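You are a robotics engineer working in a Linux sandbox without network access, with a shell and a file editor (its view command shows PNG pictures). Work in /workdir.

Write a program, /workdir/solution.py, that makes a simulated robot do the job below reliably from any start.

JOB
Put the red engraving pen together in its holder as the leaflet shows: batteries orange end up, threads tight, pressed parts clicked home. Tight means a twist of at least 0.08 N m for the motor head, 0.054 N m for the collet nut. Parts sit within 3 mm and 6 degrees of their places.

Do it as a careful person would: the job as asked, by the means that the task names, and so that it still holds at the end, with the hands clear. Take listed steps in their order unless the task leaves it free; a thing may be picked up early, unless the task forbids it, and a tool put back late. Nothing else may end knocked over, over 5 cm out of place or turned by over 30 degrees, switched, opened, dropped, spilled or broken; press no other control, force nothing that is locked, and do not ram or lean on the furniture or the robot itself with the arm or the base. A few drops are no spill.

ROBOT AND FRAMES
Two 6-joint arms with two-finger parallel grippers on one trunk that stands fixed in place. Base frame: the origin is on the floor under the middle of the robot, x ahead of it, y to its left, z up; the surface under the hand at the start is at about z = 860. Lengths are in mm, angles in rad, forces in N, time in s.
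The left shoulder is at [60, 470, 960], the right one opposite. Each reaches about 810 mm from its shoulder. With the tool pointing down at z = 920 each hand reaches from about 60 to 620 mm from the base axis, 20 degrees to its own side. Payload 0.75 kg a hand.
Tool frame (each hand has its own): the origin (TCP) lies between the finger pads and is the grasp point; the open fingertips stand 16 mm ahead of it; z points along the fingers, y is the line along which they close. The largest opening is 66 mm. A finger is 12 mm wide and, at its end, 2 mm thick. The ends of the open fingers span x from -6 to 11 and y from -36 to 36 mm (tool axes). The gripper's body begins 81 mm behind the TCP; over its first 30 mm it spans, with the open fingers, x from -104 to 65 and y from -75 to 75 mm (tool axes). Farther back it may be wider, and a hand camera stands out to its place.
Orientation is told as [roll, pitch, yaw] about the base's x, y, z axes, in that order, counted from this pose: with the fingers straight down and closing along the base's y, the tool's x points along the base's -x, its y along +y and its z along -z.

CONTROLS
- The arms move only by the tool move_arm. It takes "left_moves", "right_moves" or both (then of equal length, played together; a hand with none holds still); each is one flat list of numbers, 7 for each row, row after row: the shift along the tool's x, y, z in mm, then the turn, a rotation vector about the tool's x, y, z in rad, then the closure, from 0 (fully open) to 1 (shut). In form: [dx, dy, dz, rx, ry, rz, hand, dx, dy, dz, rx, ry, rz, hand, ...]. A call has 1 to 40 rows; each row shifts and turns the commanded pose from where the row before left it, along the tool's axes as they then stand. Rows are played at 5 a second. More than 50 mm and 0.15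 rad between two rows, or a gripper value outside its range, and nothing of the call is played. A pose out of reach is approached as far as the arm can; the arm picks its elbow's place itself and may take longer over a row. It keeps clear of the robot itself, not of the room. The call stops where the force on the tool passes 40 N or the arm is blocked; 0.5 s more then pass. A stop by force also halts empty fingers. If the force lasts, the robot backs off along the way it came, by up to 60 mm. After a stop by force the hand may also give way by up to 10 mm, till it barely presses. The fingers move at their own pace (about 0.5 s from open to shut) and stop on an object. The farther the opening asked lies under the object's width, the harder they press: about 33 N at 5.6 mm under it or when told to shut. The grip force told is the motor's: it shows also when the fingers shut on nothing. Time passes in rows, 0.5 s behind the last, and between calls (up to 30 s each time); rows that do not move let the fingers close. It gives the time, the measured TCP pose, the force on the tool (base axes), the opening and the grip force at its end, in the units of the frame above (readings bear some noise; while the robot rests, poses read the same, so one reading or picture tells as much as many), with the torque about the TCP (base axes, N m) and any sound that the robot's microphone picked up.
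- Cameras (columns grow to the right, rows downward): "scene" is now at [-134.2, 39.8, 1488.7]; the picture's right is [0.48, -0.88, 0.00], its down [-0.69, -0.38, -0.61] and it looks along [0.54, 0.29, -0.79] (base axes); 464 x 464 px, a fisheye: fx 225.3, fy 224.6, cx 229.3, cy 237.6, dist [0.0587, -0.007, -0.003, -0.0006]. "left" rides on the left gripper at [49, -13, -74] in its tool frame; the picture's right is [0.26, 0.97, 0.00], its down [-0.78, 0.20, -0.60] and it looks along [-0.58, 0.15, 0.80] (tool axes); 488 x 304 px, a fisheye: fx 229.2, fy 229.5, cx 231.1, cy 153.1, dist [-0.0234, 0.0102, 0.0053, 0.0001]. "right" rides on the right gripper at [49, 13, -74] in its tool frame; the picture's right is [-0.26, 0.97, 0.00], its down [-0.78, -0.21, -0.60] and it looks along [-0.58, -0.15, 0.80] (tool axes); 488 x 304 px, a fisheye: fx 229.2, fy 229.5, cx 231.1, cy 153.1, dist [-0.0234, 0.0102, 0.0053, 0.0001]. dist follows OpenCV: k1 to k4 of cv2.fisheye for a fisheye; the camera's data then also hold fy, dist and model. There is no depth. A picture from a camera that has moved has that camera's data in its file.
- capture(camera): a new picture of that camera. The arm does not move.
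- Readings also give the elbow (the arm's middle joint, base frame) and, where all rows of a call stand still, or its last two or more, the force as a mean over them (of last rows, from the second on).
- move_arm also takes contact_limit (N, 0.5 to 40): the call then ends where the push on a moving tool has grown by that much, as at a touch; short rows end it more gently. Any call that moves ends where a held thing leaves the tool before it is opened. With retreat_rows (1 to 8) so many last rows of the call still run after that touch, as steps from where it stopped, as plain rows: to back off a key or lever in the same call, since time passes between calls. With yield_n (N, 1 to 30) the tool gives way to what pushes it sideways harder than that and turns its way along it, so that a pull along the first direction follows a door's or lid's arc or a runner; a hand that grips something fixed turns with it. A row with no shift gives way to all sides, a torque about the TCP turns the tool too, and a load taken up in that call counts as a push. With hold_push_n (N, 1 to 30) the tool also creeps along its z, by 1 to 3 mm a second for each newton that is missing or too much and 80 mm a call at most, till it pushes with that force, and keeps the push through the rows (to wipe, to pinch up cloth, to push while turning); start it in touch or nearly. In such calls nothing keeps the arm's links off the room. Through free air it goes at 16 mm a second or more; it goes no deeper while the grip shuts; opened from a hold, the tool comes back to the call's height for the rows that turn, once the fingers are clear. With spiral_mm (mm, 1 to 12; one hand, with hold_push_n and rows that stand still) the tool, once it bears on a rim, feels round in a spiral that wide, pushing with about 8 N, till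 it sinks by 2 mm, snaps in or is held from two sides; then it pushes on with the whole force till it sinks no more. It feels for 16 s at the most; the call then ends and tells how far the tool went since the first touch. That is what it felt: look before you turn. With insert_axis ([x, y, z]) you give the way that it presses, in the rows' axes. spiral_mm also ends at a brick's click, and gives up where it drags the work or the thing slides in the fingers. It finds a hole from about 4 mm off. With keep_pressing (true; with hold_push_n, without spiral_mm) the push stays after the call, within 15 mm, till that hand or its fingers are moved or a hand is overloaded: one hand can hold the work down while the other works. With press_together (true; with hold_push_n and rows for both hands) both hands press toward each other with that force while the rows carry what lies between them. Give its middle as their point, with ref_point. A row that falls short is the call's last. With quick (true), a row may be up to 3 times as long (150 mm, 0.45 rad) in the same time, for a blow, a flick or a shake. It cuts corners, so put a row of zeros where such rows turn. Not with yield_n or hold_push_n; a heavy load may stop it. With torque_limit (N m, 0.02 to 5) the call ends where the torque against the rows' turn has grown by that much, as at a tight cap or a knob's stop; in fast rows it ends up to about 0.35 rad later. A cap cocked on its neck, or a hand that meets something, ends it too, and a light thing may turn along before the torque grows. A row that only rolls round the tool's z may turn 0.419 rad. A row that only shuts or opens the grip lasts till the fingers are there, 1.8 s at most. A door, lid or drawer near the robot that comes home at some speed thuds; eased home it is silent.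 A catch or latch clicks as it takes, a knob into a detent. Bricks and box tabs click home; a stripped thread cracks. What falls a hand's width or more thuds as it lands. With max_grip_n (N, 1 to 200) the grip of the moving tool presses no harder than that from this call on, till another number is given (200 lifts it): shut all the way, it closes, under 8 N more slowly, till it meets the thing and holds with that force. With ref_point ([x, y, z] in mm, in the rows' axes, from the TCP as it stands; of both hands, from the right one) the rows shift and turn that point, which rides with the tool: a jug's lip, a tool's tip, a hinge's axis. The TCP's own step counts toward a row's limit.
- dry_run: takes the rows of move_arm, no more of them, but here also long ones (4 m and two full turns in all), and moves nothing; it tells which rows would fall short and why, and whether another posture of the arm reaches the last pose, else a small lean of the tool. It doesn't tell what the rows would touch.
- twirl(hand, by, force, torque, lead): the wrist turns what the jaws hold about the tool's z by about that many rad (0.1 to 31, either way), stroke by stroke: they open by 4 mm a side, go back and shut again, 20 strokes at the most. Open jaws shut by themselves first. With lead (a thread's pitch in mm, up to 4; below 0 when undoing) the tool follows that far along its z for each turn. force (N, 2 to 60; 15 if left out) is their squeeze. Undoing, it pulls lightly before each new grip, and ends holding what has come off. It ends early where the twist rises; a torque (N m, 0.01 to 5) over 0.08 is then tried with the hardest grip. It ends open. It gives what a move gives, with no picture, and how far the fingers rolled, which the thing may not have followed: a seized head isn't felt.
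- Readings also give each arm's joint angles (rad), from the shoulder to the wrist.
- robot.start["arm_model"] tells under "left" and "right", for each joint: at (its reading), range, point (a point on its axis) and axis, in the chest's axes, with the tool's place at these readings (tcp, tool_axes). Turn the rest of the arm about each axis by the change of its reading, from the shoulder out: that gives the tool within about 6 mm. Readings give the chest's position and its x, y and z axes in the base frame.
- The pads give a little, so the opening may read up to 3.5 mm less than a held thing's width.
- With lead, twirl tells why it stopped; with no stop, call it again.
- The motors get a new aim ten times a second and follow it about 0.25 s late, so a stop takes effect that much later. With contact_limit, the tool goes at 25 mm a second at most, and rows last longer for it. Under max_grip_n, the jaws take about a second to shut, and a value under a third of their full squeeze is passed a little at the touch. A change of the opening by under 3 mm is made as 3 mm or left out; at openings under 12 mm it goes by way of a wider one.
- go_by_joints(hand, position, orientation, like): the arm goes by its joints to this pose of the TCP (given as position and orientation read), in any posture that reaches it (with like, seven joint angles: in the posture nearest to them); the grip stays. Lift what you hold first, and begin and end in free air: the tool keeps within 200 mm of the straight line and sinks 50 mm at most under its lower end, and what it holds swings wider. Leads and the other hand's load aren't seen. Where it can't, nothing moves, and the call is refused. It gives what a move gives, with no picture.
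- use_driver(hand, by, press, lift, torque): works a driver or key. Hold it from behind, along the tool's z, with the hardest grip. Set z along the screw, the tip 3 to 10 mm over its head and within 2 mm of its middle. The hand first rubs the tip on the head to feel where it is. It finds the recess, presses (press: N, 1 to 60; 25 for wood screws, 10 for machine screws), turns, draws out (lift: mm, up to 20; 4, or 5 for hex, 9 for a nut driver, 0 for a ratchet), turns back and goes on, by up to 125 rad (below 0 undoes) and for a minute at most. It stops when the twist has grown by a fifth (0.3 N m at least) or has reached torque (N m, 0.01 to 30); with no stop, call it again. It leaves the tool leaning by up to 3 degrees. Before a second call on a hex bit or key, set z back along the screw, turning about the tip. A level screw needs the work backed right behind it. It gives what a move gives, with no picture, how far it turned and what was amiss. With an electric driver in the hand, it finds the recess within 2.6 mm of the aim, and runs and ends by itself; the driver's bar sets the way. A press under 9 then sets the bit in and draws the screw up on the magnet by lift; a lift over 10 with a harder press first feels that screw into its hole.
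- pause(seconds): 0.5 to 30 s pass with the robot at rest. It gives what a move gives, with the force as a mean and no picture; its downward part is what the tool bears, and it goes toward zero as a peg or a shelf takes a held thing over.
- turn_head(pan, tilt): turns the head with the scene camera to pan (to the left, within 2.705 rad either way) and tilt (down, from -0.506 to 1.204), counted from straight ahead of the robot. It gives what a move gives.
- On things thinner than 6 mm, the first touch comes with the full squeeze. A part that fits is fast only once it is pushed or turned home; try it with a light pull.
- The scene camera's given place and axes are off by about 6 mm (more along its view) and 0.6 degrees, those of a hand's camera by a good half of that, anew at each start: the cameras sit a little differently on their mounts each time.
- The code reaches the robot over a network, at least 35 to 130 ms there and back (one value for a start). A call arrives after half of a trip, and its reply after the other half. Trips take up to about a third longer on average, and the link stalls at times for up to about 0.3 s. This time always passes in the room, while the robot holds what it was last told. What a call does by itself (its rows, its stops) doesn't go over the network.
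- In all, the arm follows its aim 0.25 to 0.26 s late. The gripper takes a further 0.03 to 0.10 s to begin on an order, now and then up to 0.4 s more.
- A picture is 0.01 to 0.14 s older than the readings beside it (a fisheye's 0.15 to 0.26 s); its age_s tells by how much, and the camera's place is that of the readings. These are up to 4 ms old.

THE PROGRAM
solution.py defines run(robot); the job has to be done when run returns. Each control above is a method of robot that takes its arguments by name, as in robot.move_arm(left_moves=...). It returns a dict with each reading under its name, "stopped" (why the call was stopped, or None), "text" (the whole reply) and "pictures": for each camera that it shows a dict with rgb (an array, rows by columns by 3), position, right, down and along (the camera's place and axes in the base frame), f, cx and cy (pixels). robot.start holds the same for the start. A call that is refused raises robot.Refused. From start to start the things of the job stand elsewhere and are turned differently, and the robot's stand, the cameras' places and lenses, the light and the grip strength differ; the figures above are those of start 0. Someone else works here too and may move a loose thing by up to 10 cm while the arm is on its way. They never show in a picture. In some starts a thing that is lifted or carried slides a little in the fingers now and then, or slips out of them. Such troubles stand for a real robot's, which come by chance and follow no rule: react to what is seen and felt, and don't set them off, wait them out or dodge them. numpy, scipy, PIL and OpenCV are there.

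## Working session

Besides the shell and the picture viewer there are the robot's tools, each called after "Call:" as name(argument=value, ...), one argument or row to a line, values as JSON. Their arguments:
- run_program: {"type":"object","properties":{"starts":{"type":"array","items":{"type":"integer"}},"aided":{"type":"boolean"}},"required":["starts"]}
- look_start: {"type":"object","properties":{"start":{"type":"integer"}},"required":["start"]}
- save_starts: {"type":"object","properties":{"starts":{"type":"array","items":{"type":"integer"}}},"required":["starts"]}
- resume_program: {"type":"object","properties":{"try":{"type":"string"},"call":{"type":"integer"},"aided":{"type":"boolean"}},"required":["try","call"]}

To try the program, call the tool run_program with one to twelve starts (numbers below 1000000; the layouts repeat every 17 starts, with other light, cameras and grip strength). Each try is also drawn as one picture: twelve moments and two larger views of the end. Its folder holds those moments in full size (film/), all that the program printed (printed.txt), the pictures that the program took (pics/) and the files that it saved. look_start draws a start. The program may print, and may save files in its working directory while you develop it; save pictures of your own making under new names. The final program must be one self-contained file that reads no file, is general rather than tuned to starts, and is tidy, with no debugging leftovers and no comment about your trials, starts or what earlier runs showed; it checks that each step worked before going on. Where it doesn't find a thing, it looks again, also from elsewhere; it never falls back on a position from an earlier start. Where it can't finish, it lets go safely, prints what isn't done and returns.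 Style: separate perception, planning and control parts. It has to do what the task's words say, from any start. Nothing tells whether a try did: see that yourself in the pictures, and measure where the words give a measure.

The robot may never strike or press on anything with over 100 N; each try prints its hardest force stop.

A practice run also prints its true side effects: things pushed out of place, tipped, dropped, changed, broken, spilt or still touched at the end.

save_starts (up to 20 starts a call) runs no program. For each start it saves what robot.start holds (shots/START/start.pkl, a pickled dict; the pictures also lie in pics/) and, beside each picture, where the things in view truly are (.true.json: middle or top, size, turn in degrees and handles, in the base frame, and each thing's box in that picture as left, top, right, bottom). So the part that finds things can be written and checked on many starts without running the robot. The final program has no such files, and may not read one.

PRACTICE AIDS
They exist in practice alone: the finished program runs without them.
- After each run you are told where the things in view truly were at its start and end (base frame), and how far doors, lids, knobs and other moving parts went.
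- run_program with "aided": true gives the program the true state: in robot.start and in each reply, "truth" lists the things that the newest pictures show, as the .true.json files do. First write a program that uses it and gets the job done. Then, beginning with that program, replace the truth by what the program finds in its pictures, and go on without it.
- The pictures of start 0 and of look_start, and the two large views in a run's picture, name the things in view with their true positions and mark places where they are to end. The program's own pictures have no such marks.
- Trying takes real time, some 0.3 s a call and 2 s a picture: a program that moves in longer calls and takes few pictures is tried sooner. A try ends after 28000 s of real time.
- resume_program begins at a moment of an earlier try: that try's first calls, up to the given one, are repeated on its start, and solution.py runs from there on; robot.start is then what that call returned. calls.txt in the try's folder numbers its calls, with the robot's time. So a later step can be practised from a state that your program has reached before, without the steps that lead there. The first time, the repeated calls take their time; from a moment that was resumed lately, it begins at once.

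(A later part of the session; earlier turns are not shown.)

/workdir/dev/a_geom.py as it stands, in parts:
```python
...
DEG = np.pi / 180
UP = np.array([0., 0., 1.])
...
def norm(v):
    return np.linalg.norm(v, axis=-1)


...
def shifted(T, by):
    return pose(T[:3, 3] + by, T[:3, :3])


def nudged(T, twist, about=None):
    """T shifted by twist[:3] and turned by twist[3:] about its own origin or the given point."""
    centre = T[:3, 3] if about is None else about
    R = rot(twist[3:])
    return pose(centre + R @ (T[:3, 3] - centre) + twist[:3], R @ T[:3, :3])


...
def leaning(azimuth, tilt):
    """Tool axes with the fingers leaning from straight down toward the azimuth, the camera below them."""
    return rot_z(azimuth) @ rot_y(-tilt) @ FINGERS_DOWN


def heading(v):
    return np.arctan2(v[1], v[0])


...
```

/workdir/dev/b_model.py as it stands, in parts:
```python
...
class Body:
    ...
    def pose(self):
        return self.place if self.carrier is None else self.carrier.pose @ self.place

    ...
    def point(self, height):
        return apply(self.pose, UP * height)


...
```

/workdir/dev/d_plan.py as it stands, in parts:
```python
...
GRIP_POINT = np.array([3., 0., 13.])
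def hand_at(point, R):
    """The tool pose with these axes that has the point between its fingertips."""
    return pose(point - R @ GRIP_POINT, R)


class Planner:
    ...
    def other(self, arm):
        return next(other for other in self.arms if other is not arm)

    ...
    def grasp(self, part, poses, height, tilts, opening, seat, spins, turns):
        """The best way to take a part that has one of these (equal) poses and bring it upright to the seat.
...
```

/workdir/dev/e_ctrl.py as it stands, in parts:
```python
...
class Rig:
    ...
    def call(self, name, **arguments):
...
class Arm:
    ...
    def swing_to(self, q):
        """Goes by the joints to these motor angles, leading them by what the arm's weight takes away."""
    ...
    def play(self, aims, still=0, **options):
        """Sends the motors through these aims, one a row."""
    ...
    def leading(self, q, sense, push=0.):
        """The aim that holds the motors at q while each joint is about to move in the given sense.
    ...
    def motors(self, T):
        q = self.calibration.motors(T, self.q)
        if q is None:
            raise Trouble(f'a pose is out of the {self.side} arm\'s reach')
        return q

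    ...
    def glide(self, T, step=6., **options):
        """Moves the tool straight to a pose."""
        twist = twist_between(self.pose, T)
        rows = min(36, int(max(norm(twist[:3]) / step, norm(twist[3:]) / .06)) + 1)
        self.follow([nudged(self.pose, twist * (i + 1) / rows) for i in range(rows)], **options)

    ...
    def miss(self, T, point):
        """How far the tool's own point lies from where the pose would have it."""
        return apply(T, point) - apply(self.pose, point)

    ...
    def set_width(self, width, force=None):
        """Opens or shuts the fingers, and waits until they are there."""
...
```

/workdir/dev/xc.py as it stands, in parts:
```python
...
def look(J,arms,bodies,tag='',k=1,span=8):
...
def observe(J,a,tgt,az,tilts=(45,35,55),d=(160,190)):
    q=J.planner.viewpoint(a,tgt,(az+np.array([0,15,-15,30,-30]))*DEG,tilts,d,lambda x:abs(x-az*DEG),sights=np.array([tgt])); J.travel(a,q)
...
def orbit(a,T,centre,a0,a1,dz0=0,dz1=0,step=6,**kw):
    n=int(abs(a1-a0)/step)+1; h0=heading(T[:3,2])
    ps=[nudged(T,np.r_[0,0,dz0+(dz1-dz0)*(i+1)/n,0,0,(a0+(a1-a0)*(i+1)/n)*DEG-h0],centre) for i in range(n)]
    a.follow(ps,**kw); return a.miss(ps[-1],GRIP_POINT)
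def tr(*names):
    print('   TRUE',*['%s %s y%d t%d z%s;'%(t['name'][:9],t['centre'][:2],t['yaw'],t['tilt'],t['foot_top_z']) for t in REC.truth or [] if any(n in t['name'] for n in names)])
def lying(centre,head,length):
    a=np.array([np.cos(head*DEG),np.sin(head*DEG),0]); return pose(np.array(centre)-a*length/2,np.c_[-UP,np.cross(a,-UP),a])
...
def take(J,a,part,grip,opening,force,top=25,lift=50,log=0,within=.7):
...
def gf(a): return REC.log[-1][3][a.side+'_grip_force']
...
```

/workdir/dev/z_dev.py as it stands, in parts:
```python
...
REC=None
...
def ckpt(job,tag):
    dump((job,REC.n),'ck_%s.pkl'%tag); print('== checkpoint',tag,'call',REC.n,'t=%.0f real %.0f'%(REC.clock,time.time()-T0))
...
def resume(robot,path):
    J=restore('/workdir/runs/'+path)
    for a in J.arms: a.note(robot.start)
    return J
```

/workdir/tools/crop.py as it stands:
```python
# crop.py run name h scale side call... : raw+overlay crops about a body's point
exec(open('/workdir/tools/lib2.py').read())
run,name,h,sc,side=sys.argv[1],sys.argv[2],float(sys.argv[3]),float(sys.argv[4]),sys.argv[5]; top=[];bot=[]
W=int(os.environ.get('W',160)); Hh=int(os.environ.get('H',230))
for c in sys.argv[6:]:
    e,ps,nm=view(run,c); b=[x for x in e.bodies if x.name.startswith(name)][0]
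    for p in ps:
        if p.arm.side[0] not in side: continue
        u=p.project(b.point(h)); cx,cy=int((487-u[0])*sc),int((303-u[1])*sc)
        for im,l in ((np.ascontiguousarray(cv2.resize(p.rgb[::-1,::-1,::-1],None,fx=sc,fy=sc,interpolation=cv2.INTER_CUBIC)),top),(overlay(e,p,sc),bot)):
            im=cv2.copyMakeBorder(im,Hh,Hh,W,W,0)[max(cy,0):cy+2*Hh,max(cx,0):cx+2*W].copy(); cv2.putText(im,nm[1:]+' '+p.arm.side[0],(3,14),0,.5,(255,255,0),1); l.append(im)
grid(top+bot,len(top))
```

```bash
cd /workdir && ./pr 24 170 | grep -v '^ look\|^ barrel\|^ motor\|^ holder' | sed 's/TRUE battery b//; s/z\[[0-9., ]*\]//g' ; ./pr 23 170 | grep TRUE | tail -4
```

```text
force None back [-0.1 1.39 -1.77]
 turn [-0.93 0.67 1.25] 70.1 [4.8 5.2 0.2] [-0.09 0.14 0.06]
 turn [-1.33 -0.62 1.81] 60.1 [ 5.9 4.8 -0.3] [-0.05 0.12 0.03]
 turn [-0.33 0.44 3.05] 50.1 [ 1. 0.1 -2.6] [ 0.19 -0.07 0.02]
 turn [-0.06 1.22 -2.71] 40.2 [-2.4 -4.9 -0.4] [0.15 0.01 0.09]
 turn [-0.09 0.38 -1.43] 29.6 [-2.2 -5.7 -1.3] [0.2 0.03 0.11]
 turn [ 0.46 -0.11 0.15] 20.3 [-1.7 -6. -1.8] [ 0.16 -0.02 0.11]
  [356.0, -60.0] y-93 t0 ; motor hea [356.0, -60.0] y-75 t0 ; assembly [356.0, -60.0] y-90 t0 ;
== checkpoint tNone call 329 t=448 real 11
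force 20 back [ 0. 0.83 -1.53]
 grip 17.8 19.4 [-0.25 -0.09 -2.22]
 turn [ 0.03 -0.69 -3.21] 70.3 [5.1 3.6 1.4] [-0.03 0.21 0.2 ]
  [356.0, -60.0] y-94 t0 ; motor hea [356.0, -60.0] y-81 t0 ; assembly [356.0, -60.0] y-90 t0 ;
 turn [-0.45 -1.4 -2.76] 60.2 [0.9 1.6 0.6] [ 0.21 -0.1 0.06]
  [356.0, -60.0] y-94 t0 ; motor hea [356.0, -60.0] y-82 t0 ; assembly [356.0, -60.0] y-90 t0 ;
 turn [-0.71 -1.2 -2.25] 50.2 [ 1.7 1.8 -0.4] [ 0.24 -0.06 0.15]
  [356.0, -60.0] y-94 t0 ; motor hea [355.0, -60.0] y-82 t0 ; assembly [356.0, -60.0] y-90 t0 ;
 turn [ 0.97 0.89 -2.49] 40.4 [-1. -5.6 0. ] [0.2 0.03 0.14]
  [355.0, -61.0] y-93 t1 ; motor hea [355.0, -61.0] y-82 t1 ; assembly [356.0, -60.0] y-91 t0 ;
 turn [ 0.87 -0.02 -2.18] 30.1 [-2.7 -5.8 -0.4] [0.15 0.06 0.2 ]
  [356.0, -60.0] y-94 t0 ; motor hea [356.0, -60.0] y-83 t0 ; assembly [356.0, -60.0] y-91 t0 ;
 turn [ 0.13 -0.45 -1.44] 20.1 [-2.4 -6.2 0.3] [0.11 0. 0.22]
  [356.0, -60.0] y-94 t0 ; motor hea [356.0, -60.0] y-83 t0 ; assembly [356.0, -60.0] y-91 t0 ;
  [356.0, -60.0] y-94 t0 ; motor hea [356.0, -60.0] y-83 t0 ; assembly [356.0, -60.0] y-91 t0 ;
== checkpoint t20 call 346 t=469 real 41
force 200 back [-0.87 1.39 -1.26]
 grip 17.5 32.5 [-0.77 0.87 -1.57]
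 turn [-0.18 -0.77 -2.68] 70.2 [4. 3.5 1.8] [-0.12 0.14 0.25]
  [356.0, -60.0] y-94 t0 ; motor hea [356.0, -59.0] y-83 t1 ; assembly [356.0, -60.0] y-91 t0 ;
 turn [-0.49 -1.47 -2.26] 60.1 [3.5 2.4 3.4] [-0.07 0.24 0.21]
  [356.0, -60.0] y-94 t1 ; motor hea [356.0, -59.0] y-89 t1 ; assembly [356.0, -60.0] y-91 t0 ;
 turn [-0.37 -0.59 -2.14] 50.3 [ 0. -0.6 -0.7] [ 0.26 -0.05 0.1 ]
  [356.0, -60.0] y-94 t0 ; motor hea [356.0, -60.0] y-89 t0 ; assembly [356.0, -60.0] y-91 t0 ;
 turn [ 0.15 0.69 -2.05] 39.9 [-2.6 -5.6 -0.4] [0.17 0.07 0.25]
  [356.0, -61.0] y-96 t0 ; motor hea [356.0, -61.0] y-90 t0 ; assembly [356.0, -61.0] y-92 t0 ;
 turn [-0.27 0.02 -1.82] 30.0 [-1.2 -4.2 -0.7] [ 0.17 -0.03 0.2 ]
  [356.0, -61.0] y-96 t0 ; motor hea [356.0, -60.0] y-91 t0 ; assembly [356.0, -61.0] y-92 t0 ;
 turn [-0.32 -0.11 -1.2 ] 19.9 [-1.4 -6.4 0.2] [ 0.05 -0.06 0.09]
  [356.0, -61.0] y-96 t0 ; motor hea [356.0, -60.0] y-90 t0 ; assembly [356.0, -61.0] y-92 t0 ;
  [356.0, -61.0] y-95 t0 ; motor hea [356.0, -61.0] y-90 t0 ; assembly [356.0, -61.0] y-92 t0 ;
== checkpoint t200 call 363 t=489 real 71
force 200 back [-0.18 0.85 -0.92]
 grip 17.5 33.4 [-0.04 0.24 -1.3 ]
 turn [-0.57 -0.74 -2.05] 70.3 [4. 4. 2.2] [-0.04 0.16 0.25]
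  [356.0, -61.0] y-96 t0 ; motor hea [356.0, -60.0] y-91 t0 ; assembly [356.0, -61.0] y-92 t0 ;
 turn [-0.98 -1.1 -2.14] 59.8 [1.9 2.3 0.3] [0.09 0.06 0.17]
  [356.0, -61.0] y-96 t0 ; motor hea [356.0, -60.0] y-91 t0 ; assembly [356.0, -61.0] y-92 t0 ;
 turn [-1.22 -0.66 -1.64] 50.0 [ 1.2 0. -0.4] [ 0.28 -0.13 0.02]
  [356.0, -61.0] y-96 t0 ; motor hea [356.0, -61.0] y-90 t0 ; assembly [356.0, -61.0] y-92 t0 ;
 turn [-1.1 1.01 -1.97] 39.6 [-0.9 -4.6 0.4] [ 0.21 -0.23 0.18]
  [357.0, -62.0] y-98 t0 ; motor hea [356.0, -62.0] y-93 t0 ; assembly [357.0, -62.0] y-95 t0 ;
 turn [-1.49 1.04 -1.52] 29.6 [-1.8 -4.5 -0.8] [0.03 0.04 0.08]
  [357.0, -62.0] y-98 t0 ; motor hea [357.0, -62.0] y-93 t0 ; assembly [357.0, -62.0] y-95 t0 ;
 turn [-1.95 0.74 -0.91] 19.6 [-1.8 -7.4 -0.1] [0.08 0.01 0.29]
  [357.0, -62.0] y-99 t0 ; motor hea [357.0, -62.0] y-94 t0 ; assembly [357.0, -62.0] y-95 t0 ;
  [357.0, -62.0] y-98 t0 ; motor hea [357.0, -62.0] y-93 t0 ; assembly [357.0, -62.0] y-95 t0 ;
== checkpoint t200 call 380 t=510 real 102
calls 380 real 102
 
 TRUE battery b [355.0, -60.0] y-90 t0 z[881.0, 977.0]; motor hea [355.0, -60.0] y8 t0 z[967.0, 1033.0]; assembly [355.0, -60.0] y-90 t0 z[869.0, 911.0];
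 TRUE battery b [356.0, -60.0] y-93 t0 z[881.0, 977.0]; motor hea [356.0, -60.0] y-73 t0 z[967.0, 1033.0]; assembly [356.0, -60.0] y-90 t0 z[869.0, 911.0];
 TRUE battery b [356.0, -60.0] y-93 t0 z[881.0, 977.0]; motor hea [356.0, -60.0] y-74 t0 z[967.0, 1033.0]; assembly [356.0, -60.0] y-90 t0 z[869.0, 911.0];
 TRUE battery b [356.0, -60.0] y-93 t0 z[881.0, 977.0]; motor hea [356.0, -60.0] y-75 t0 z[967.0, 1033.0]; assembly [356.0, -60.0] y-90 t0 z[869.0, 911.0];
```

```bash
cd /workdir && python tools/crop.py 35 collet 8 8 r 597 603 657 663 669
```

```text
(no output)
```

View /workdir/tmp/a.png

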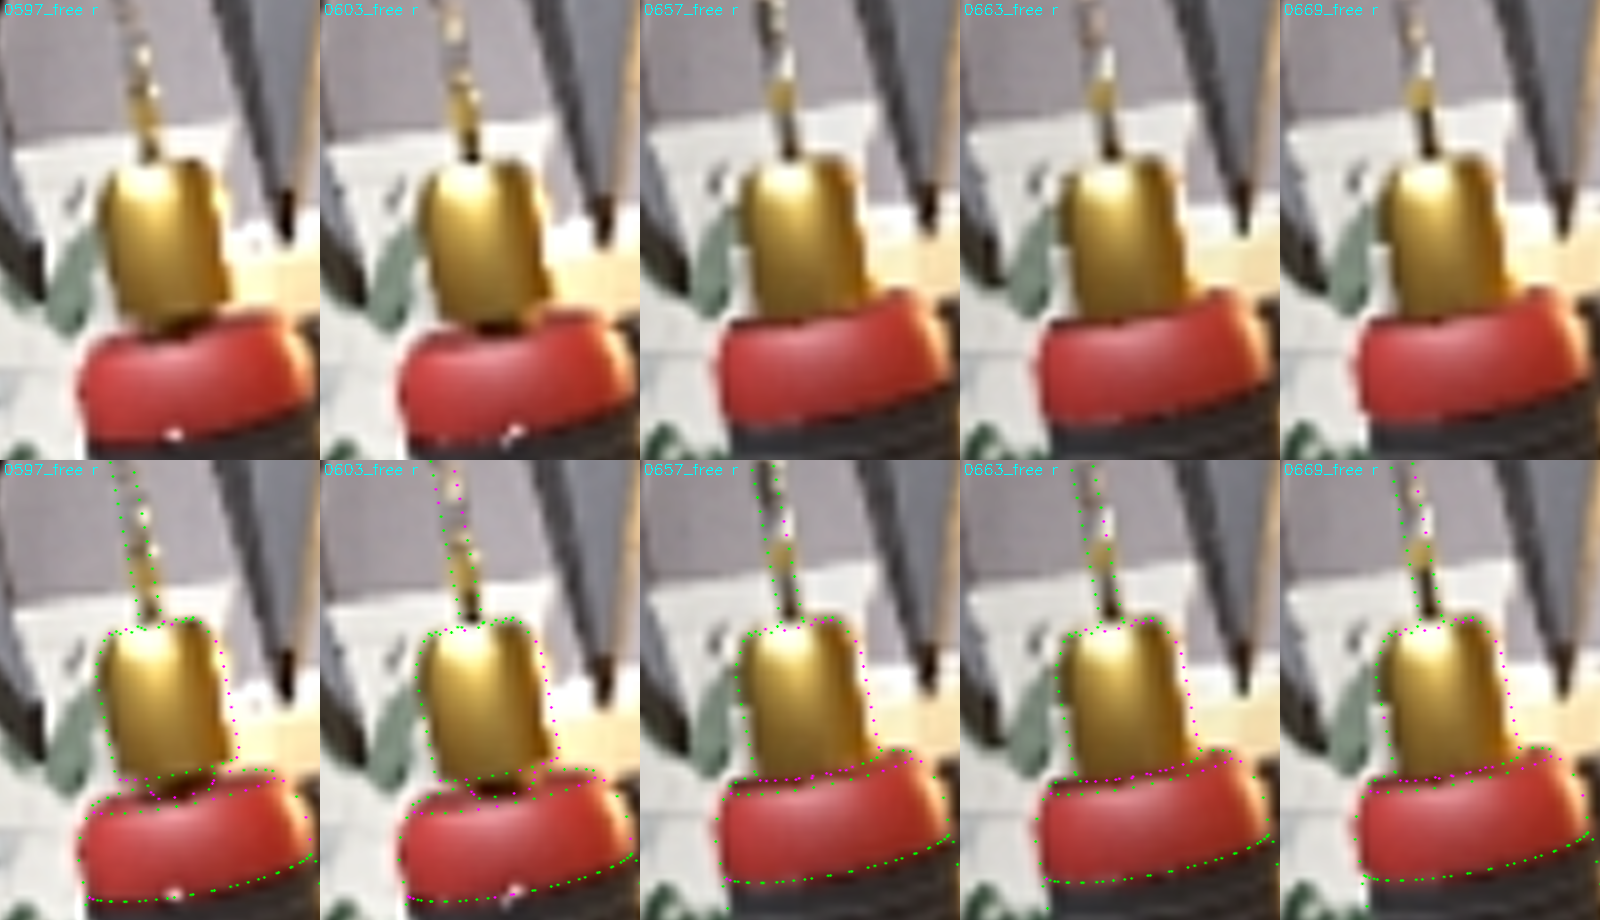

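```bash
cd /workdir
cat > dev/x24.py <<'EOF'
def main(robot):
    J=resume(robot,'035_start13/ck_s9.pkl'); L,R=J.arms; P=J.planner; a=L
    b=J.parts['barrel']; H=J.holder; m=J.parts['motor head']; u=J.parts['burr']; n=J.parts['collet nut']
    A,B=-15,-115; az=B; bias=np.array([-1.38,.56,0])
    for k,lim in enumerate((.04,.06,.07,.07,.07,.1,.13)):
        c=n.point(8); T=hand_at(c,leaning(az*DEG,45*DEG))
        e=orbit(a,shifted(T,bias),c+bias,az,A,step=7)-bias; print('back',e,'bias',bias)
        a.set_width(0,17); print(' grip',a.width,gf(a))
        try: e2=orbit(a,shifted(T,bias),c+bias,A,B,-.5,-.5,step=7,torque_limit=lim)-bias; print('  turn',lim,e2,a.force,a.torque)
        except Trouble as t:
            print('  STOP',lim,t,a.force,a.torque,REC.log[-1][3]['text'][-900:]); bias=np.zeros(3)
            a.aim=a.leading(a.q,0); a.set_width(26); a.swing_to(a.q)
        az=heading(a.pose[:3,2])/DEG; print('  az',az)
        a.set_width(26); REC.capture(camera='right'); tr('nut','holder','barrel','motor')
    look(J,[R],[b,n],'free'); ckpt(J,'nut')
EOF
./mk x24
```

```text
(no output)
```

Call:
resume_program(
  try="035_start13",
  call=645,
  aided=true,
)

```text
start 13: the program ran to its end; ended at 968 s after 37 calls; force stops 0; side effects: none; picture: runs/036_start13/film.png
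truly, at the start (base frame, mm): battery barrel middle [383.0, 34.0, 917.0], turned -90.0 degrees; battery middle [383.0, 89.0, 891.0], turned -90.0 degrees; battery middle [328.0, 89.0, 891.0], turned -90.0 degrees; rubber grip sleeve middle [456.0, -201.0, 872.0], turned 97.0 degrees; motor head middle [380.0, -152.0, 902.0], turned -90.0 degrees; nose ring middle [275.0, -5.0, 873.0], turned -90.0 degrees; yellow-banded burr middle [295.0, -152.0, 893.0], turned -90.0 degrees; collet nut middle [271.0, 52.0, 877.0], turned -90.0 degrees; clear guard cap middle [321.0, -233.0, 878.0], turned -53.0 degrees; pen parts board middle [335.0, -60.0, 872.0], turned -90.0 degrees; assembly holder middle [355.0, -60.0, 890.0], turned -90.0 degrees; engraving pen leaflet middle [322.0, -509.0, 993.0], turned -90.0 degrees; polishing cloth middle [335.0, 246.0, 861.0], its own corners [[236.0, 353.0, 861.0], [225.0, 159.0, 861.0], [422.0, 146.0, 862.0], [433.0, 340.0, 862.0]], 100% lying open; heart stencil middle [530.0, -235.0, 860.0], turned -94.0 degrees; star stencil middle [535.0, -370.0, 860.0], turned -87.0 degrees; leaf stencil middle [530.0, 35.0, 860.0], turned -92.0 degrees
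truly, at the end (base frame, mm): battery barrel middle [356.0, -60.0, 929.0], turned -94.0 degrees; rubber grip sleeve middle [356.0, -61.0, 997.0], turned 51.0 degrees; motor head middle [356.0, -60.0, 1000.0], turned -88.0 degrees; nose ring middle [356.0, -60.0, 1016.0], turned -98.0 degrees; yellow-banded burr middle [356.0, -60.0, 1042.0], turned -105.0 degrees; collet nut middle [356.0, -60.0, 1029.0], turned -94.0 degrees; clear guard cap middle [321.0, -233.0, 878.0], turned -53.0 degrees; assembly holder middle [356.0, -60.0, 890.0], turned -91.0 degrees; pen parts board middle [336.0, -60.0, 872.0], turned -90.0 degrees; diamond stencil middle [535.0, -100.0, 860.0], turned -88.0 degrees; leaf stencil middle [530.0, 35.0, 860.0], turned -92.0 degrees; heart stencil middle [530.0, -235.0, 860.0], turned -94.0 degrees; top left drawer unit drawer middle [453.0, 35.0, 744.0], slid to 0.0 (shut 0.0, open 475.0); air plant middle [691.0, -101.0, 1011.0], turned -90.0 degrees; polishing cloth middle [335.0, 246.0, 861.0], its own corners [[236.0, 353.0, 861.0], [225.0, 159.0, 861.0], [422.0, 146.0, 862.0], [433.0, 340.0, 862.0]], 100% lying open; star stencil middle [535.0, -370.0, 860.0], turned -87.0 degrees
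truly, parts that move: top left drawer unit drawer slides from 0 (shut) to 475 (open) mm: 0 at the start, 0 to 0 on the way, 0 at the end
```

```bash
cd /workdir && ./pr 36 250 | grep -v '^ look\|^ barrel\|^ collet\|^right_\|^chest\|^head\|^left_' | sed 's/z\[[0-9., ]*\]//g'
```

```text
back [0.55 0.12 0.44] bias [-1.38 0.56 0. ]
 grip 12.9 15.5
 turn 0.04 [-1.97 -0.17 0.2 ] [-6.7 6.9 0.3] [-0.04 -0.18 0.13]
 az -114.69555091624585
 TRUE battery b [356.0, -61.0] y-93 t0 ; motor hea [356.0, -60.0] y-82 t0 ; collet nu [356.0, -60.0] y87 t0 ; assembly [356.0, -60.0] y-91 t0 ;
back [ 0.42 -0.2 0.13] bias [-1.38 0.56 0. ]
 grip 12.9 14.5
 turn 0.06 [-1.3 -0.16 0.07] [-8.3 8.9 -0.2] [-0.15 -0.09 0.11]
 az -114.27250807650326
 TRUE battery b [356.0, -61.0] y-93 t0 ; motor hea [356.0, -61.0] y-82 t0 ; collet nu [356.0, -61.0] y-3 t0 ; assembly [356.0, -60.0] y-91 t0 ;
back [ 1.47 0.31 -0.69] bias [-1.38 0.56 0. ]
 grip 12.9 15.2
 turn 0.07 [-1.33 0.22 -0.13] [-8.2 9.3 -0.9] [-0.03 -0.11 0.18]
 az -114.37263116395263
 TRUE battery b [356.0, -60.0] y-94 t0 ; motor hea [356.0, -60.0] y-83 t0 ; collet nu [356.0, -60.0] y-89 t0 ; assembly [356.0, -60.0] y-91 t0 ;
back [0.36 1.01 0.37] bias [-1.38 0.56 0. ]
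 grip 12.2 17.5
 turn 0.07 [-2.06 -0.02 0.03] [-8.8 9.4 -0.3] [-0.05 -0.11 0.16]
 az -114.69470554185685
 TRUE battery b [356.0, -60.0] y-94 t0 ; motor hea [356.0, -60.0] y-89 t0 ; collet nu [356.0, -60.0] y-95 t0 ; assembly [356.0, -60.0] y-91 t0 ;
back [-0.02 0.85 -0.65] bias [-1.38 0.56 0. ]
 grip 12.9 14.9
 turn 0.07 [-2.62 -0.12 -0.08] [-8. 9.3 0.2] [-0.01 -0.12 0.08]
 az -114.44588508012535
 TRUE battery b [356.0, -60.0] y-93 t0 ; motor hea [356.0, -60.0] y-88 t0 ; collet nu [356.0, -60.0] y-94 t0 ; assembly [356.0, -60.0] y-91 t0 ;
back [0.26 0.61 0.15] bias [-1.38 0.56 0. ]
 grip 12.9 15.4
 turn 0.1 [-2.13 0.27 -0.58] [-9.3 9.4 0.6] [-0.09 -0.08 0.14]
 az -114.44934560829283
 TRUE battery b [356.0, -60.0] y-94 t0 ; motor hea [356.0, -60.0] y-88 t0 ; collet nu [356.0, -60.0] y-94 t0 ; assembly [356.0, -60.0] y-91 t0 ;
back [ 0.14 1.02 -0.34] bias [-1.38 0.56 0. ]
 grip 12.9 15.0
 turn 0.13 [-2.15 0.31 -0.53] [-8.4 8.4 -1. ] [-0.04 -0.14 0.16]
 az -114.85879806397129
 TRUE battery b [356.0, -60.0] y-94 t0 ; motor hea [356.0, -60.0] y-88 t0 ; collet nu [356.0, -60.0] y-94 t0 ; assembly [356.0, -60.0] y-91 t0 ;
== checkpoint nut call 682 t=968 real 121
calls 682 real 121
 
```

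```bash
cd /workdir && cat > dev/x25.py <<'EOF'
def main(robot):
    J=resume(robot,'023_start13/ck_s12.pkl'); L,R=J.arms; P=J.planner
    b=J.parts['barrel']; H=J.holder; m=J.parts['motor head']
    c=m.point(32); T=hand_at(c,leaning(0*DEG,45*DEG))
    R.swing_to(R.q); az=0; out=[]
    for force in (None,200,None):
        print('force',force,'back',orbit(R,T,c,az,105,step=7))
        orbit(R,T,c,105,98,step=3)
        if force: R.set_width(0,force); print(' grip',R.width,gf(R))
        for a0 in range(98,68,-2):
            ps=[nudged(T,np.r_[0,0,0,0,0,x*DEG],c) for x in (a0,a0-2)]; q0,q1=[R.motors(p) for p in ps]; d=q1-q0
            R.play([R.leading(q1,np.tanh(8*d/norm(d)))],1)
            W=[]
            for k in range(4):
                J.rig.call('pause',seconds=.5); W.append(np.r_[R.force,R.torque])
            W=np.array(W); w=W.mean(0); off=(R.pose[:3,3]-c)/1e3
            tz=w[5]+np.cross(off,w[:3])[2]
            print('  %d %.1f'%(a0-2,heading(R.pose[:3,2])/DEG),w[:3],np.round(w[3:]*1e3),'sd',np.round(W.std(0)[3:]*1e3),'tz %.3f roll %.3f'%(tz,w[3:]@R.pose[:3,2]),R.miss(ps[1],GRIP_POINT))
            if force: REC.capture(camera='left'); tr('motor','holder','barrel')
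        az=68
        R.set_width(32)
EOF
./mk x25
```

```text
(no output)
```

Call:
resume_program(
  try="023_start13",
  call=318,
  aided=true,
)

```text
start 13: the program ran to its end; ended at 677 s after 251 calls; force stops 0; side effects: none; picture: runs/037_start13/film.png
truly, at the start (base frame, mm): battery barrel middle [383.0, 34.0, 917.0], turned -90.0 degrees; battery middle [383.0, 89.0, 891.0], turned -90.0 degrees; battery middle [328.0, 89.0, 891.0], turned -90.0 degrees; rubber grip sleeve middle [456.0, -201.0, 872.0], turned 97.0 degrees; motor head middle [380.0, -152.0, 902.0], turned -90.0 degrees; nose ring middle [275.0, -5.0, 873.0], turned -90.0 degrees; yellow-banded burr middle [295.0, -152.0, 893.0], turned -90.0 degrees; collet nut middle [271.0, 52.0, 877.0], turned -90.0 degrees; clear guard cap middle [321.0, -233.0, 878.0], turned -53.0 degrees; pen parts board middle [335.0, -60.0, 872.0], turned -90.0 degrees; assembly holder middle [355.0, -60.0, 890.0], turned -90.0 degrees; engraving pen leaflet middle [322.0, -509.0, 993.0], turned -90.0 degrees; polishing cloth middle [335.0, 246.0, 861.0], its own corners [[236.0, 353.0, 861.0], [225.0, 159.0, 861.0], [422.0, 146.0, 862.0], [433.0, 340.0, 862.0]], 100% lying open; heart stencil middle [530.0, -235.0, 860.0], turned -94.0 degrees; star stencil middle [535.0, -370.0, 860.0], turned -87.0 degrees; leaf stencil middle [530.0, 35.0, 860.0], turned -92.0 degrees
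truly, at the end (base frame, mm): battery barrel middle [356.0, -60.0, 929.0], turned -94.0 degrees; rubber grip sleeve middle [456.0, -201.0, 872.0], turned 97.0 degrees; motor head middle [356.0, -60.0, 1000.0], turned -89.0 degrees; nose ring middle [276.0, -5.0, 873.0], turned -90.0 degrees; collet nut middle [272.0, 52.0, 877.0], turned -90.0 degrees; clear guard cap middle [321.0, -233.0, 878.0], turned -53.0 degrees; assembly holder middle [356.0, -60.0, 890.0], turned -91.0 degrees; pen parts board middle [336.0, -60.0, 872.0], turned -90.0 degrees; polishing cloth middle [335.0, 246.0, 861.0], its own corners [[236.0, 353.0, 861.0], [225.0, 159.0, 861.0], [422.0, 146.0, 862.0], [433.0, 340.0, 862.0]], 100% lying open; diamond stencil middle [535.0, -100.0, 860.0], turned -88.0 degrees; leaf stencil middle [530.0, 35.0, 860.0], turned -92.0 degrees; heart stencil middle [530.0, -235.0, 860.0], turned -94.0 degrees; top left drawer unit drawer middle [453.0, 35.0, 744.0], slid to 0.0 (shut 0.0, open 475.0); silver polish tin lid middle [505.0, 250.0, 879.0], turned -90.0 degrees; air plant middle [691.0, -101.0, 1011.0], turned -90.0 degrees; glass planter middle [700.0, -92.0, 917.0], turned -90.0 degrees
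truly, parts that move: top left drawer unit drawer slides from 0 (shut) to 475 (open) mm: 0 at the start, 0 to 0 on the way, 0 at the end
```

```bash
cd /workdir && ./pr 37 250 | sed 's/z\[[0-9., ]*\]//g; s/\[35[0-9.]*, -[0-9.]*\]//g'
```

```text
force None back [6. 3.05 0.71]
 96 96.1 [5.9 4.93 0.2 ] [-73. 82. 128.] sd [26. 13. 8.] tz 0.179 roll -0.027 [-0.02 1.12 0.39]
 94 94.1 [ 5.4 3.58 -0.38] [ -5. 145. 98.] sd [17. 11. 8.] tz 0.147 roll 0.032 [-0.22 1.63 0.42]
 92 91.8 [ 5.97 4.62 -0.4 ] [-20. 143. 90.] sd [19. 11. 7.] tz 0.141 roll 0.037 [0.02 1.38 0.02]
 90 89.7 [5.4 4.15 0. ] [-98. 88. 120.] sd [15. 26. 7.] tz 0.170 roll -0.024 [-0.87 1.52 0.9 ]
 88 87.9 [ 6.03 4.67 -0.45] [-103. 95. 118.] sd [ 4. 15. 18.] tz 0.168 roll -0.019 [-0.11 1.45 0.64]
 86 85.5 [ 5.83 4.47 -0.5 ] [ -8. 148. 105.] sd [19. 22. 21.] tz 0.154 roll 0.029 [-0.2 1.67 0.05]
 84 83.9 [ 5.55 4.8 -0.8 ] [-20. 132. 85.] sd [24. 4. 27.] tz 0.131 roll 0.031 [-0.64 1.41 0.2 ]
 82 81.8 [ 4.83 3.97 -0.88] [-12. 112. 73.] sd [28. 16. 18.] tz 0.113 roll 0.026 [-0.38 1.88 0.74]
 80 79.9 [ 5.08 4.15 -0.62] [ 2. 95. 38.] sd [18. 18. 18.] tz 0.075 roll 0.040 [-0.78 0.76 0.31]
 78 77.6 [ 5.28 4.33 -0.8 ] [-18. 97. 68.] sd [15. 26. 31.] tz 0.104 roll 0.017 [-0.33 0.96 0.67]
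 76 76.0 [ 4.6 4.5 -0.3] [-35. 160. 85.] sd [11. 12. 9.] tz 0.114 roll 0.043 [-0.56 0.69 0.67]
 74 74.1 [ 5.02 4.47 -0.13] [-62. 148. 95.] sd [24. 13. 9.] tz 0.127 roll 0.021 [-1.07 0.38 0.53]
 72 71.6 [ 5.17 5.2 -0.8 ] [-42. 132. 80.] sd [23. 8. 21.] tz 0.114 roll 0.023 [-1.31 0.78 0.52]
 70 69.9 [ 4.65 5.05 -0.17] [-110. 112. 80.] sd [21. 4. 19.] tz 0.107 roll -0.009 [-0.96 0.72 0.99]
 68 68.0 [ 5.15 4.38 -0.7 ] [-62. 150. 75.] sd [26. 19. 23.] tz 0.108 roll 0.029 [-1.84 0.53 0.39]
force 200 back [-0.4 0.55 0.49]
 grip 17.5 33.6
 96 96.2 [6.47 4.78 0. ] [ 18. 80. 195.] sd [11. 7. 15.] tz 0.253 roll -0.084 [-0.35 1.25 0.33]
 TRUE battery b  y-94 t0 ; motor hea  y-76 t0 ; assembly  y-90 t0 ;
 94 94.4 [6.13 4.75 0.17] [ 25. 120. 220.] sd [27. 37. 34.] tz 0.274 roll -0.073 [0.09 1.49 0.49]
 TRUE battery b  y-94 t0 ; motor hea  y-77 t0 ; assembly  y-90 t0 ;
 92 92.3 [5.85 3.35 0.02] [-12. 183. 222.] sd [29. 30. 22.] tz 0.271 roll -0.030 [-0.03 1.11 0.35]
 TRUE battery b  y-94 t0 ; motor hea  y-79 t0 ; assembly  y-90 t0 ;
 90 90.1 [3.3 2.62 0.2 ] [ 38. 88. 192.] sd [ 4. 31. 20.] tz 0.220 roll -0.076 [0.26 1.53 0.28]
 TRUE battery b  y-94 t0 ; motor hea  y-81 t0 ; assembly  y-90 t0 ;
 88 87.8 [5.35 3.93 0.15] [-75. 125. 245.] sd [15. 15. 36.] tz 0.287 roll -0.088 [0.36 1.28 0.34]
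 TRUE battery b  y-94 t0 ; motor hea  y-83 t0 ; assembly  y-90 t0 ;
 86 86.1 [ 5.42 4.17 -0.28] [ -5. 180. 250.] sd [11. 16. 7.] tz 0.290 roll -0.052 [0.27 0.98 0.25]
 TRUE battery b  y-94 t0 ; motor hea  y-85 t0 ; assembly  y-90 t0 ;
 84 84.0 [ 4.7 3.3 -0.23] [-15. 227. 225.] sd [27. 25. 22.] tz 0.257 roll -0.001 [0.53 0.81 0.28]
 TRUE battery b  y-94 t0 ; motor hea  y-86 t0 ; assembly  y-91 t0 ;
 82 82.0 [4.68 3.55 0.17] [ -5. 170. 248.] sd [21. 22. 18.] tz 0.277 roll -0.059 [0.54 0.61 0.26]
 TRUE battery b  y-94 t0 ; motor hea  y-88 t0 ; assembly  y-91 t0 ;
 80 79.9 [ 5.22 4.43 -0.07] [ -8. 190. 262.] sd [13. 42. 28.] tz 0.296 roll -0.055 [0.44 0.94 0.27]
 TRUE battery b  y-94 t0 ; motor hea  y-89 t0 ; assembly  y-91 t0 ;
 78 78.2 [ 4.65 3.9 -0.25] [-10. 215. 250.] sd [20. 34. 21.] tz 0.277 roll -0.032 [0.55 0.67 0.35]
 TRUE battery b  y-94 t0 ; motor hea  y-89 t0 ; assembly  y-91 t0 ;
 76 76.2 [2.97 2.15 0.15] [ 7. 145. 222.] sd [23. 17. 40.] tz 0.240 roll -0.057 [0.46 0.52 0.39]
 TRUE battery b  y-94 t0 ; motor hea  y-89 t0 ; assembly  y-91 t0 ;
 74 74.1 [2.17 2.55 0.15] [ 32. 215. 143.] sd [13. 27. 23.] tz 0.151 roll 0.051 [0.71 0.32 0.42]
 TRUE battery b  y-94 t0 ; motor hea  y-89 t0 ; assembly  y-91 t0 ;
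 72 72.7 [4. 3.15 0.1 ] [-10. 190. 195.] sd [10. 7. 15.] tz 0.212 roll -0.012 [ 0.1 -0.67 0.13]
 TRUE battery b  y-94 t0 ; motor hea  y-89 t0 ; assembly  y-91 t0 ;
 70 70.4 [ 4.55 4.6 -0.1 ] [-30. 227. 123.] sd [16. 19. 32.] tz 0.138 roll 0.058 [ 0.38 -0.49 0.37]
 TRUE battery b  y-94 t0 ; motor hea  y-89 t0 ; assembly  y-91 t0 ;
 68 68.0 [ 3.95 3.3 -0. ] [-22. 205. 130.] sd [27. 26. 16.] tz 0.143 roll 0.037 [ 0.25 -0.74 0.4 ]
 TRUE battery b  y-94 t0 ; motor hea  y-89 t0 ; assembly  y-91 t0 ;
force None back [-0.96 0.54 0.11]
 96 95.7 [5.93 4.97 0.05] [-100. 88. 138.] sd [ 7. 25. 27.] tz 0.199 roll -0.030 [-1.22 1.77 0.56]
 94 93.8 [5.85 4.55 0.15] [-65. 90. 150.] sd [25. 16. 7.] tz 0.210 roll -0.040 [-0.89 2.12 0.13]
 92 92.0 [ 5.6 3.92 -0.55] [ 8. 118. 82.] sd [13. 35. 26.] tz 0.133 roll 0.023 [-0.64 1.36 -0. ]
 90 90.1 [5.72 4.2 0.03] [-70. 62. 150.] sd [14. 19. 16.] tz 0.208 roll -0.062 [-1.28 2.1 0.07]
 88 87.7 [5.7 4.6 0. ] [-85. 82. 130.] sd [11. 26. 19.] tz 0.179 roll -0.037 [-1. 1.11 0.3 ]
 86 85.7 [ 5.8 4.4 -0.38] [ -5. 125. 107.] sd [ 9. 26. 11.] tz 0.161 roll 0.011 [-1.27 1.65 -0.16]
 84 83.6 [ 4.85 3.7 -1.2 ] [ 45. 15. -30.] sd [23. 11. 7.] tz 0.011 roll 0.035 [-1.7 0.81 -0.87]
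 82 82.1 [ 4.9 4.3 -0.62] [-35. 132. 92.] sd [25. 4. 4.] tz 0.133 roll 0.023 [-1.21 1.06 0.15]
 80 79.9 [ 4.25 3.62 -0.5 ] [ 5. 98. 60.] sd [23. 11. 12.] tz 0.096 roll 0.026 [-1.38 1.32 -0.52]
 78 77.6 [ 5.33 4.45 -0.43] [-12. 102. 70.] sd [33. 35. 7.] tz 0.113 roll 0.019 [-1.72 0.96 0.29]
 76 75.9 [ 4.67 4.07 -0.45] [-32. 150. 90.] sd [29. 25. 12.] tz 0.125 roll 0.033 [-1.28 0.99 0.05]
 74 73.8 [ 5.05 4.53 -0.08] [-38. 135. 90.] sd [15. 33. 14.] tz 0.130 roll 0.021 [-2.23 0.9 0.43]
 72 72.0 [5.17 4.55 0.42] [-128. 92. 98.] sd [16. 11. 13.] tz 0.133 roll -0.035 [-1.32 0.84 0.48]
 70 70.1 [4.95 4.42 0.05] [-58. 135. 65.] sd [22. 18. 15.] tz 0.095 roll 0.030 [-1.07 0.52 0.28]
 68 68.2 [ 4.4 4.9 -0.07] [-75. 138. 65.] sd [26. 19. 15.] tz 0.090 roll 0.025 [-1.51 0.42 0.39]
calls 569 real 191
 
```

```bash
cd /workdir
cat dev/x15.py dev/x16.py dev/x17.py dev/x18.py; cat > dev/x26.py <<'EOF'
def main(robot):
    J=resume(robot,'036_start13/ck_nut.pkl'); L,R=J.arms; P=J.planner
    b=J.parts['barrel']; H=J.holder; m=J.parts['motor head']; u=J.parts['burr']; n=J.parts['collet nut']; c=J.parts['cap']
    L.swing_to(L.q); L.glide(shifted(L.pose,UP*50)); L.set_width(66); n.place=pose(UP*53.6)
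    c.place=lying((321,-233,878),37,46); J.bodies.append(c)
    a,T,grip,turn=P.grasp(c,[c.place],28,(75,65,85),40,m.pose@pose(UP*53),np.arange(-180,180,10)*DEG,np.arange(-100,101,10)*DEG)
    print(a.side,turn/DEG,grip); o=P.other(a)
    observe(J,o,m.point(80),-45 if o is L else 45,(55,45,65),(190,220))
    take(J,a,c,grip,40,None,log=1); ckpt(J,'at')
    for f in (1,3,6,10,15):
        a.set_width(0,f); print(f,a.width,gf(a)); look(J,[a],[c],'shut%d'%f); tr('cap')
EOF
./mk x26
```

```text
def main(robot):
    J=resume(robot,'024_start13/ck_t20.pkl'); L,R=J.arms; P=J.planner
    b=J.parts['barrel']; H=J.holder; m=J.parts['motor head']; s=J.parts['sleeve']
    J.obstacles.append(Body('leaflet',LEAFLET,pose((322,-509,860))))
    R.set_width(40); R.glide(shifted(R.pose,UP*50-R.pose[:3,2]*20))
    s.place=lying((456,-201,872.9),7,28); J.bodies.append(s)
    a,T,grip,az=P.grasp(s,[s.place,lying((456,-201,872.9),187,28)],16,(60,70,50,80,90,100),42,m.pose@pose(UP*16),np.arange(0,360,15)*DEG,np.arange(0,360,15)*DEG); s.place=T
    take(J,a,s,grip,42,None); ckpt(J,'at')
    for f in (1,2,4,7):
        a.set_width(0,f); w=a.width; a.play([],3); print('force',f,w,a.width,gf(a)); look(J,[a],[],'f%d'%f); a.set_width(34,200)
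    for w in (25.5,25,24.5,24,23,22,20):
        a.set_width(w); a.play([],3); print('width',w,a.width,gf(a)); look(J,[a],[],'w%d'%w); a.set_width(34)
def main(robot):
    rig=Rig.__new__(Rig); J=resume(robot,'024_start13/ck_t20.pkl'); L,R=J.arms
    q0=R.q.copy(); print(q0,L.q)
    goal=np.array([0.86,-0.17,1.45,0.4,0.47,-0.35])
    def go(q,tag):
        try: R.swing_to(np.array(q)); print(tag,'ok',R.q,'t',REC.clock); return True
        except Trouble as e: print(tag,'refused')
    for tag,q in (('goal',goal),('q5 same',np.r_[goal[:5],q0[5]]),('half',(goal+q0)/2),('q3 same',np.r_[goal[:3],q0[3],goal[4:]]),('q4 same',np.r_[goal[:4],q0[4],goal[5]]),('arm only',np.r_[goal[:3],q0[3:]])):
        if go(q,tag): go(q0,'back')
def main(robot):
    J=resume(robot,'027_start13/ck_at.pkl'); L,R=J.arms; P=J.planner; a=R; az=60
    b=J.parts['barrel']; H=J.holder; m=J.parts['motor head']; s=J.parts['sleeve']
    a.set_width(0,1); squash(s,a); print(a.width); lift_up(J,a,s,60)
    J.travel(a,P.posture(a,seat(a,s,m,66+25,az)))
    observe(J,L,m.point(50),-45,(55,45,65)); print(a.width)
    look(J,[L,R],[b,s],'hover'); truth('sleeve'); ckpt(J,'held')
    a.glide(seat(a,s,m,66+5,az)); look(J,[L,R],[b,s],'hover')
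    if not peck(J,a,s,m,43,[b],az,tries=1): ckpt(J,'rim'); return
    print('left',lower(J,a,s,m,15,az))
    look(J,[L,R],[b,s],'in'); truth('sleeve'); ckpt(J,'on')
def main(robot):
    J=resume(robot,'028_start13/ck_on.pkl'); L,R=J.arms; P=J.planner; a=R; az=60; REC.n-=1
    b=J.parts['barrel']; H=J.holder; m=J.parts['motor head']; s=J.parts['sleeve']
    L.set_width(66); s.shapes=Part.KINDS['sleeve'][2]
    a.set_width(0,200); print(a.width)
    look(J,[L,R],[b,s],'in',2)
    push(J,a,s,m,15,az,(4,8,12,16,20,25,30))
    look(J,[L,R],[b,s],'pushed'); truth('sleeve')
    release(J,a,s,m,42,50)
    look(J,[L,R],[H,b,s],'free'); truth('sleeve','holder'); ckpt(J,'sleeve')
```

Call:
resume_program(
  try="036_start13",
  call=682,
  aided=true,
)

```text
start 13: the program ran to its end; ended at 1006 s after 32 calls; force stops 0; side effects: ek guard is still touched; picture: runs/038_start13/film.png
truly, at the start (base frame, mm): battery barrel middle [383.0, 34.0, 917.0], turned -90.0 degrees; battery middle [383.0, 89.0, 891.0], turned -90.0 degrees; battery middle [328.0, 89.0, 891.0], turned -90.0 degrees; rubber grip sleeve middle [456.0, -201.0, 872.0], turned 97.0 degrees; motor head middle [380.0, -152.0, 902.0], turned -90.0 degrees; nose ring middle [275.0, -5.0, 873.0], turned -90.0 degrees; yellow-banded burr middle [295.0, -152.0, 893.0], turned -90.0 degrees; collet nut middle [271.0, 52.0, 877.0], turned -90.0 degrees; clear guard cap middle [321.0, -233.0, 878.0], turned -53.0 degrees; pen parts board middle [335.0, -60.0, 872.0], turned -90.0 degrees; assembly holder middle [355.0, -60.0, 890.0], turned -90.0 degrees; engraving pen leaflet middle [322.0, -509.0, 993.0], turned -90.0 degrees; polishing cloth middle [335.0, 246.0, 861.0],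 its own corners [[236.0, 353.0, 861.0], [225.0, 159.0, 861.0], [422.0, 146.0, 862.0], [433.0, 340.0, 862.0]], 100% lying open; heart stencil middle [530.0, -235.0, 860.0], turned -94.0 degrees; star stencil middle [535.0, -370.0, 860.0], turned -87.0 degrees; leaf stencil middle [530.0, 35.0, 860.0], turned -92.0 degrees
truly, at the end (base frame, mm): battery barrel middle [356.0, -60.0, 929.0], turned -94.0 degrees; rubber grip sleeve middle [356.0, -61.0, 997.0], turned 51.0 degrees; motor head middle [356.0, -60.0, 1000.0], turned -88.0 degrees; nose ring middle [356.0, -60.0, 1016.0], turned -98.0 degrees; yellow-banded burr middle [356.0, -60.0, 1042.0], turned -105.0 degrees; collet nut middle [356.0, -60.0, 1029.0], turned -94.0 degrees; clear guard cap middle [321.0, -234.0, 878.0], turned -53.0 degrees; assembly holder middle [356.0, -60.0, 890.0], turned -91.0 degrees; pen parts board middle [336.0, -60.0, 872.0], turned -90.0 degrees; heart stencil middle [530.0, -235.0, 860.0], turned -94.0 degrees; diamond stencil middle [535.0, -100.0, 860.0], turned -88.0 degrees; star stencil middle [535.0, -370.0, 860.0], turned -87.0 degrees; engraving pen leaflet middle [322.0, -509.0, 993.0], turned -90.0 degrees; polishing cloth middle [335.0, 246.0, 861.0], its own corners [[236.0, 353.0, 861.0], [225.0, 159.0, 861.0], [422.0, 146.0, 862.0], [433.0, 340.0, 862.0]], 100% lying open; leaf stencil middle [530.0, 35.0, 860.0], turned -92.0 degrees; top left drawer unit drawer middle [453.0, 35.0, 744.0], slid to 0.0 (shut 0.0, open 475.0)
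truly, parts that move: top left drawer unit drawer slides from 0 (shut) to 475 (open) mm: 0 at the start, 0 to 0 on the way, 0 at the end
```

```bash
cd /workdir && ./pr 38 200
```

```text
right 40.0 [[ -0.42 0. 0.91 -10.51]
 [ 0. 1. 0. 0. ]
 [ -0.91 0. -0.42 36.21]
 [ 0. 0. 0. 1. ]]
take cap right clearance 5.241286175332675 slack 142.87557951255326 tool z [-0.34 -0.25 -0.91]
 look 691 far cpu 0.2 r [ 2.85 0.34 0.44 -0.08 -0.53 0.11] 0.49
 cap [ 301.94 -247.39 877.76] axis [45.87 34.33] yaw -143.6 moved [-0.69 -0.54 -0.24 -0.19 0.25 -0.19] 0.49/52
 look 694 pre cpu 0.2 r [ 0.23 -0.01 0.14 0.01 -0.06 0.03] 0.51
 cap [ 301.97 -247.45 877.85] axis [45.86 34.34] yaw -143.7 moved [ 0.03 -0.06 0.1 0.03 -0.04 0.01] 0.52/54
 align 695 [0.89 0.85 0.32] [ 0.22 0.02 -0.07]
 align 696 [ 0.67 1.26 -0. ] [ 0.2 -0.13 0.1 ]
 align 697 [0.28 0.23 0.17] [-0.21 -0. -0.41]
 sink 697 [ 0.28 0.23 -3.83] [1.3 0.6 3.2]
 sink 698 [ 0.01 -0.08 -0.73] [1.7 0.8 3.1]
 sink 699 [-0.29 0.02 1.07] [0.6 0.1 2.6]
 lowered 5 [-0.29 0.02 1.07]
== checkpoint at call 699 t=993 real 16
1 19.6 3.4
 look 702 shut1 cpu 0.2 r [ 0.02 0.08 0.14 -0.07 -0.06 0.07] 0.52
 cap [ 302.1 -247.68 877.92] axis [45.52 34.8 ] yaw -158.8 moved [ 0.13 -0.23 0.06 0.15 -0.19 0.57] 0.54/48
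 TRUE clear gua [321.0, -234.0] y-52 t89 z[868.0, 889.0];
3 19.2 2.9
 look 705 shut3 cpu 0.2 r [-0.05 -0.02 0.03 -0.04 -0.02 0.02] 0.52
 cap [ 301.97 -247.66 877.96] axis [45.62 34.67] yaw -175.5 moved [-0.13 0.02 0.04 0.01 -0.01 -0.16] 0.53/49
 TRUE clear gua [321.0, -234.0] y-53 t89 z[868.0, 889.0];
6 19.2 6.1
 look 708 shut6 cpu 0.2 r [ 0.01 0.01 0.04 -0.04 -0.02 0.02] 0.53
 cap [ 301.92 -247.66 878.08] axis [45.66 34.61] yaw -145.1 moved [-0.05 0. 0.12 -0.09 0.12 -0.07] 0.55/50
 TRUE clear gua [321.0, -234.0] y-53 t89 z[868.0, 889.0];
10 18.9 8.9
 look 711 shut10 cpu 0.2 r [ 0.03 0.02 0.01 -0.03 -0.01 0. ] 0.52
 cap [ 301.9 -247.67 878.07] axis [45.63 34.65] yaw -146.1 moved [-0.02 -0.01 -0. 0.03 -0.03 0.04] 0.53/47
 TRUE clear gua [321.0, -234.0] y-53 t89 z[868.0, 889.0];
15 18.5 15.5
 look 714 shut15 cpu 0.2 r [-0.13 0.1 -0.05 -0.02 0.01 0.01] 0.49
 cap [ 302. -247.72 878.06] axis [45.61 34.68] yaw 57.0 moved [ 0.1 -0.05 -0.01 0.09 -0.11 0.04] 0.50/44
 TRUE clear gua [321.0, -234.0] y-53 t89 z[868.0, 889.0];
calls 714 real 36
 
```

```bash
cd /workdir && W=240 H=230 python tools/crop.py 38 cap 23 4 r 691 694 702 714
```

```text
(no output)
```

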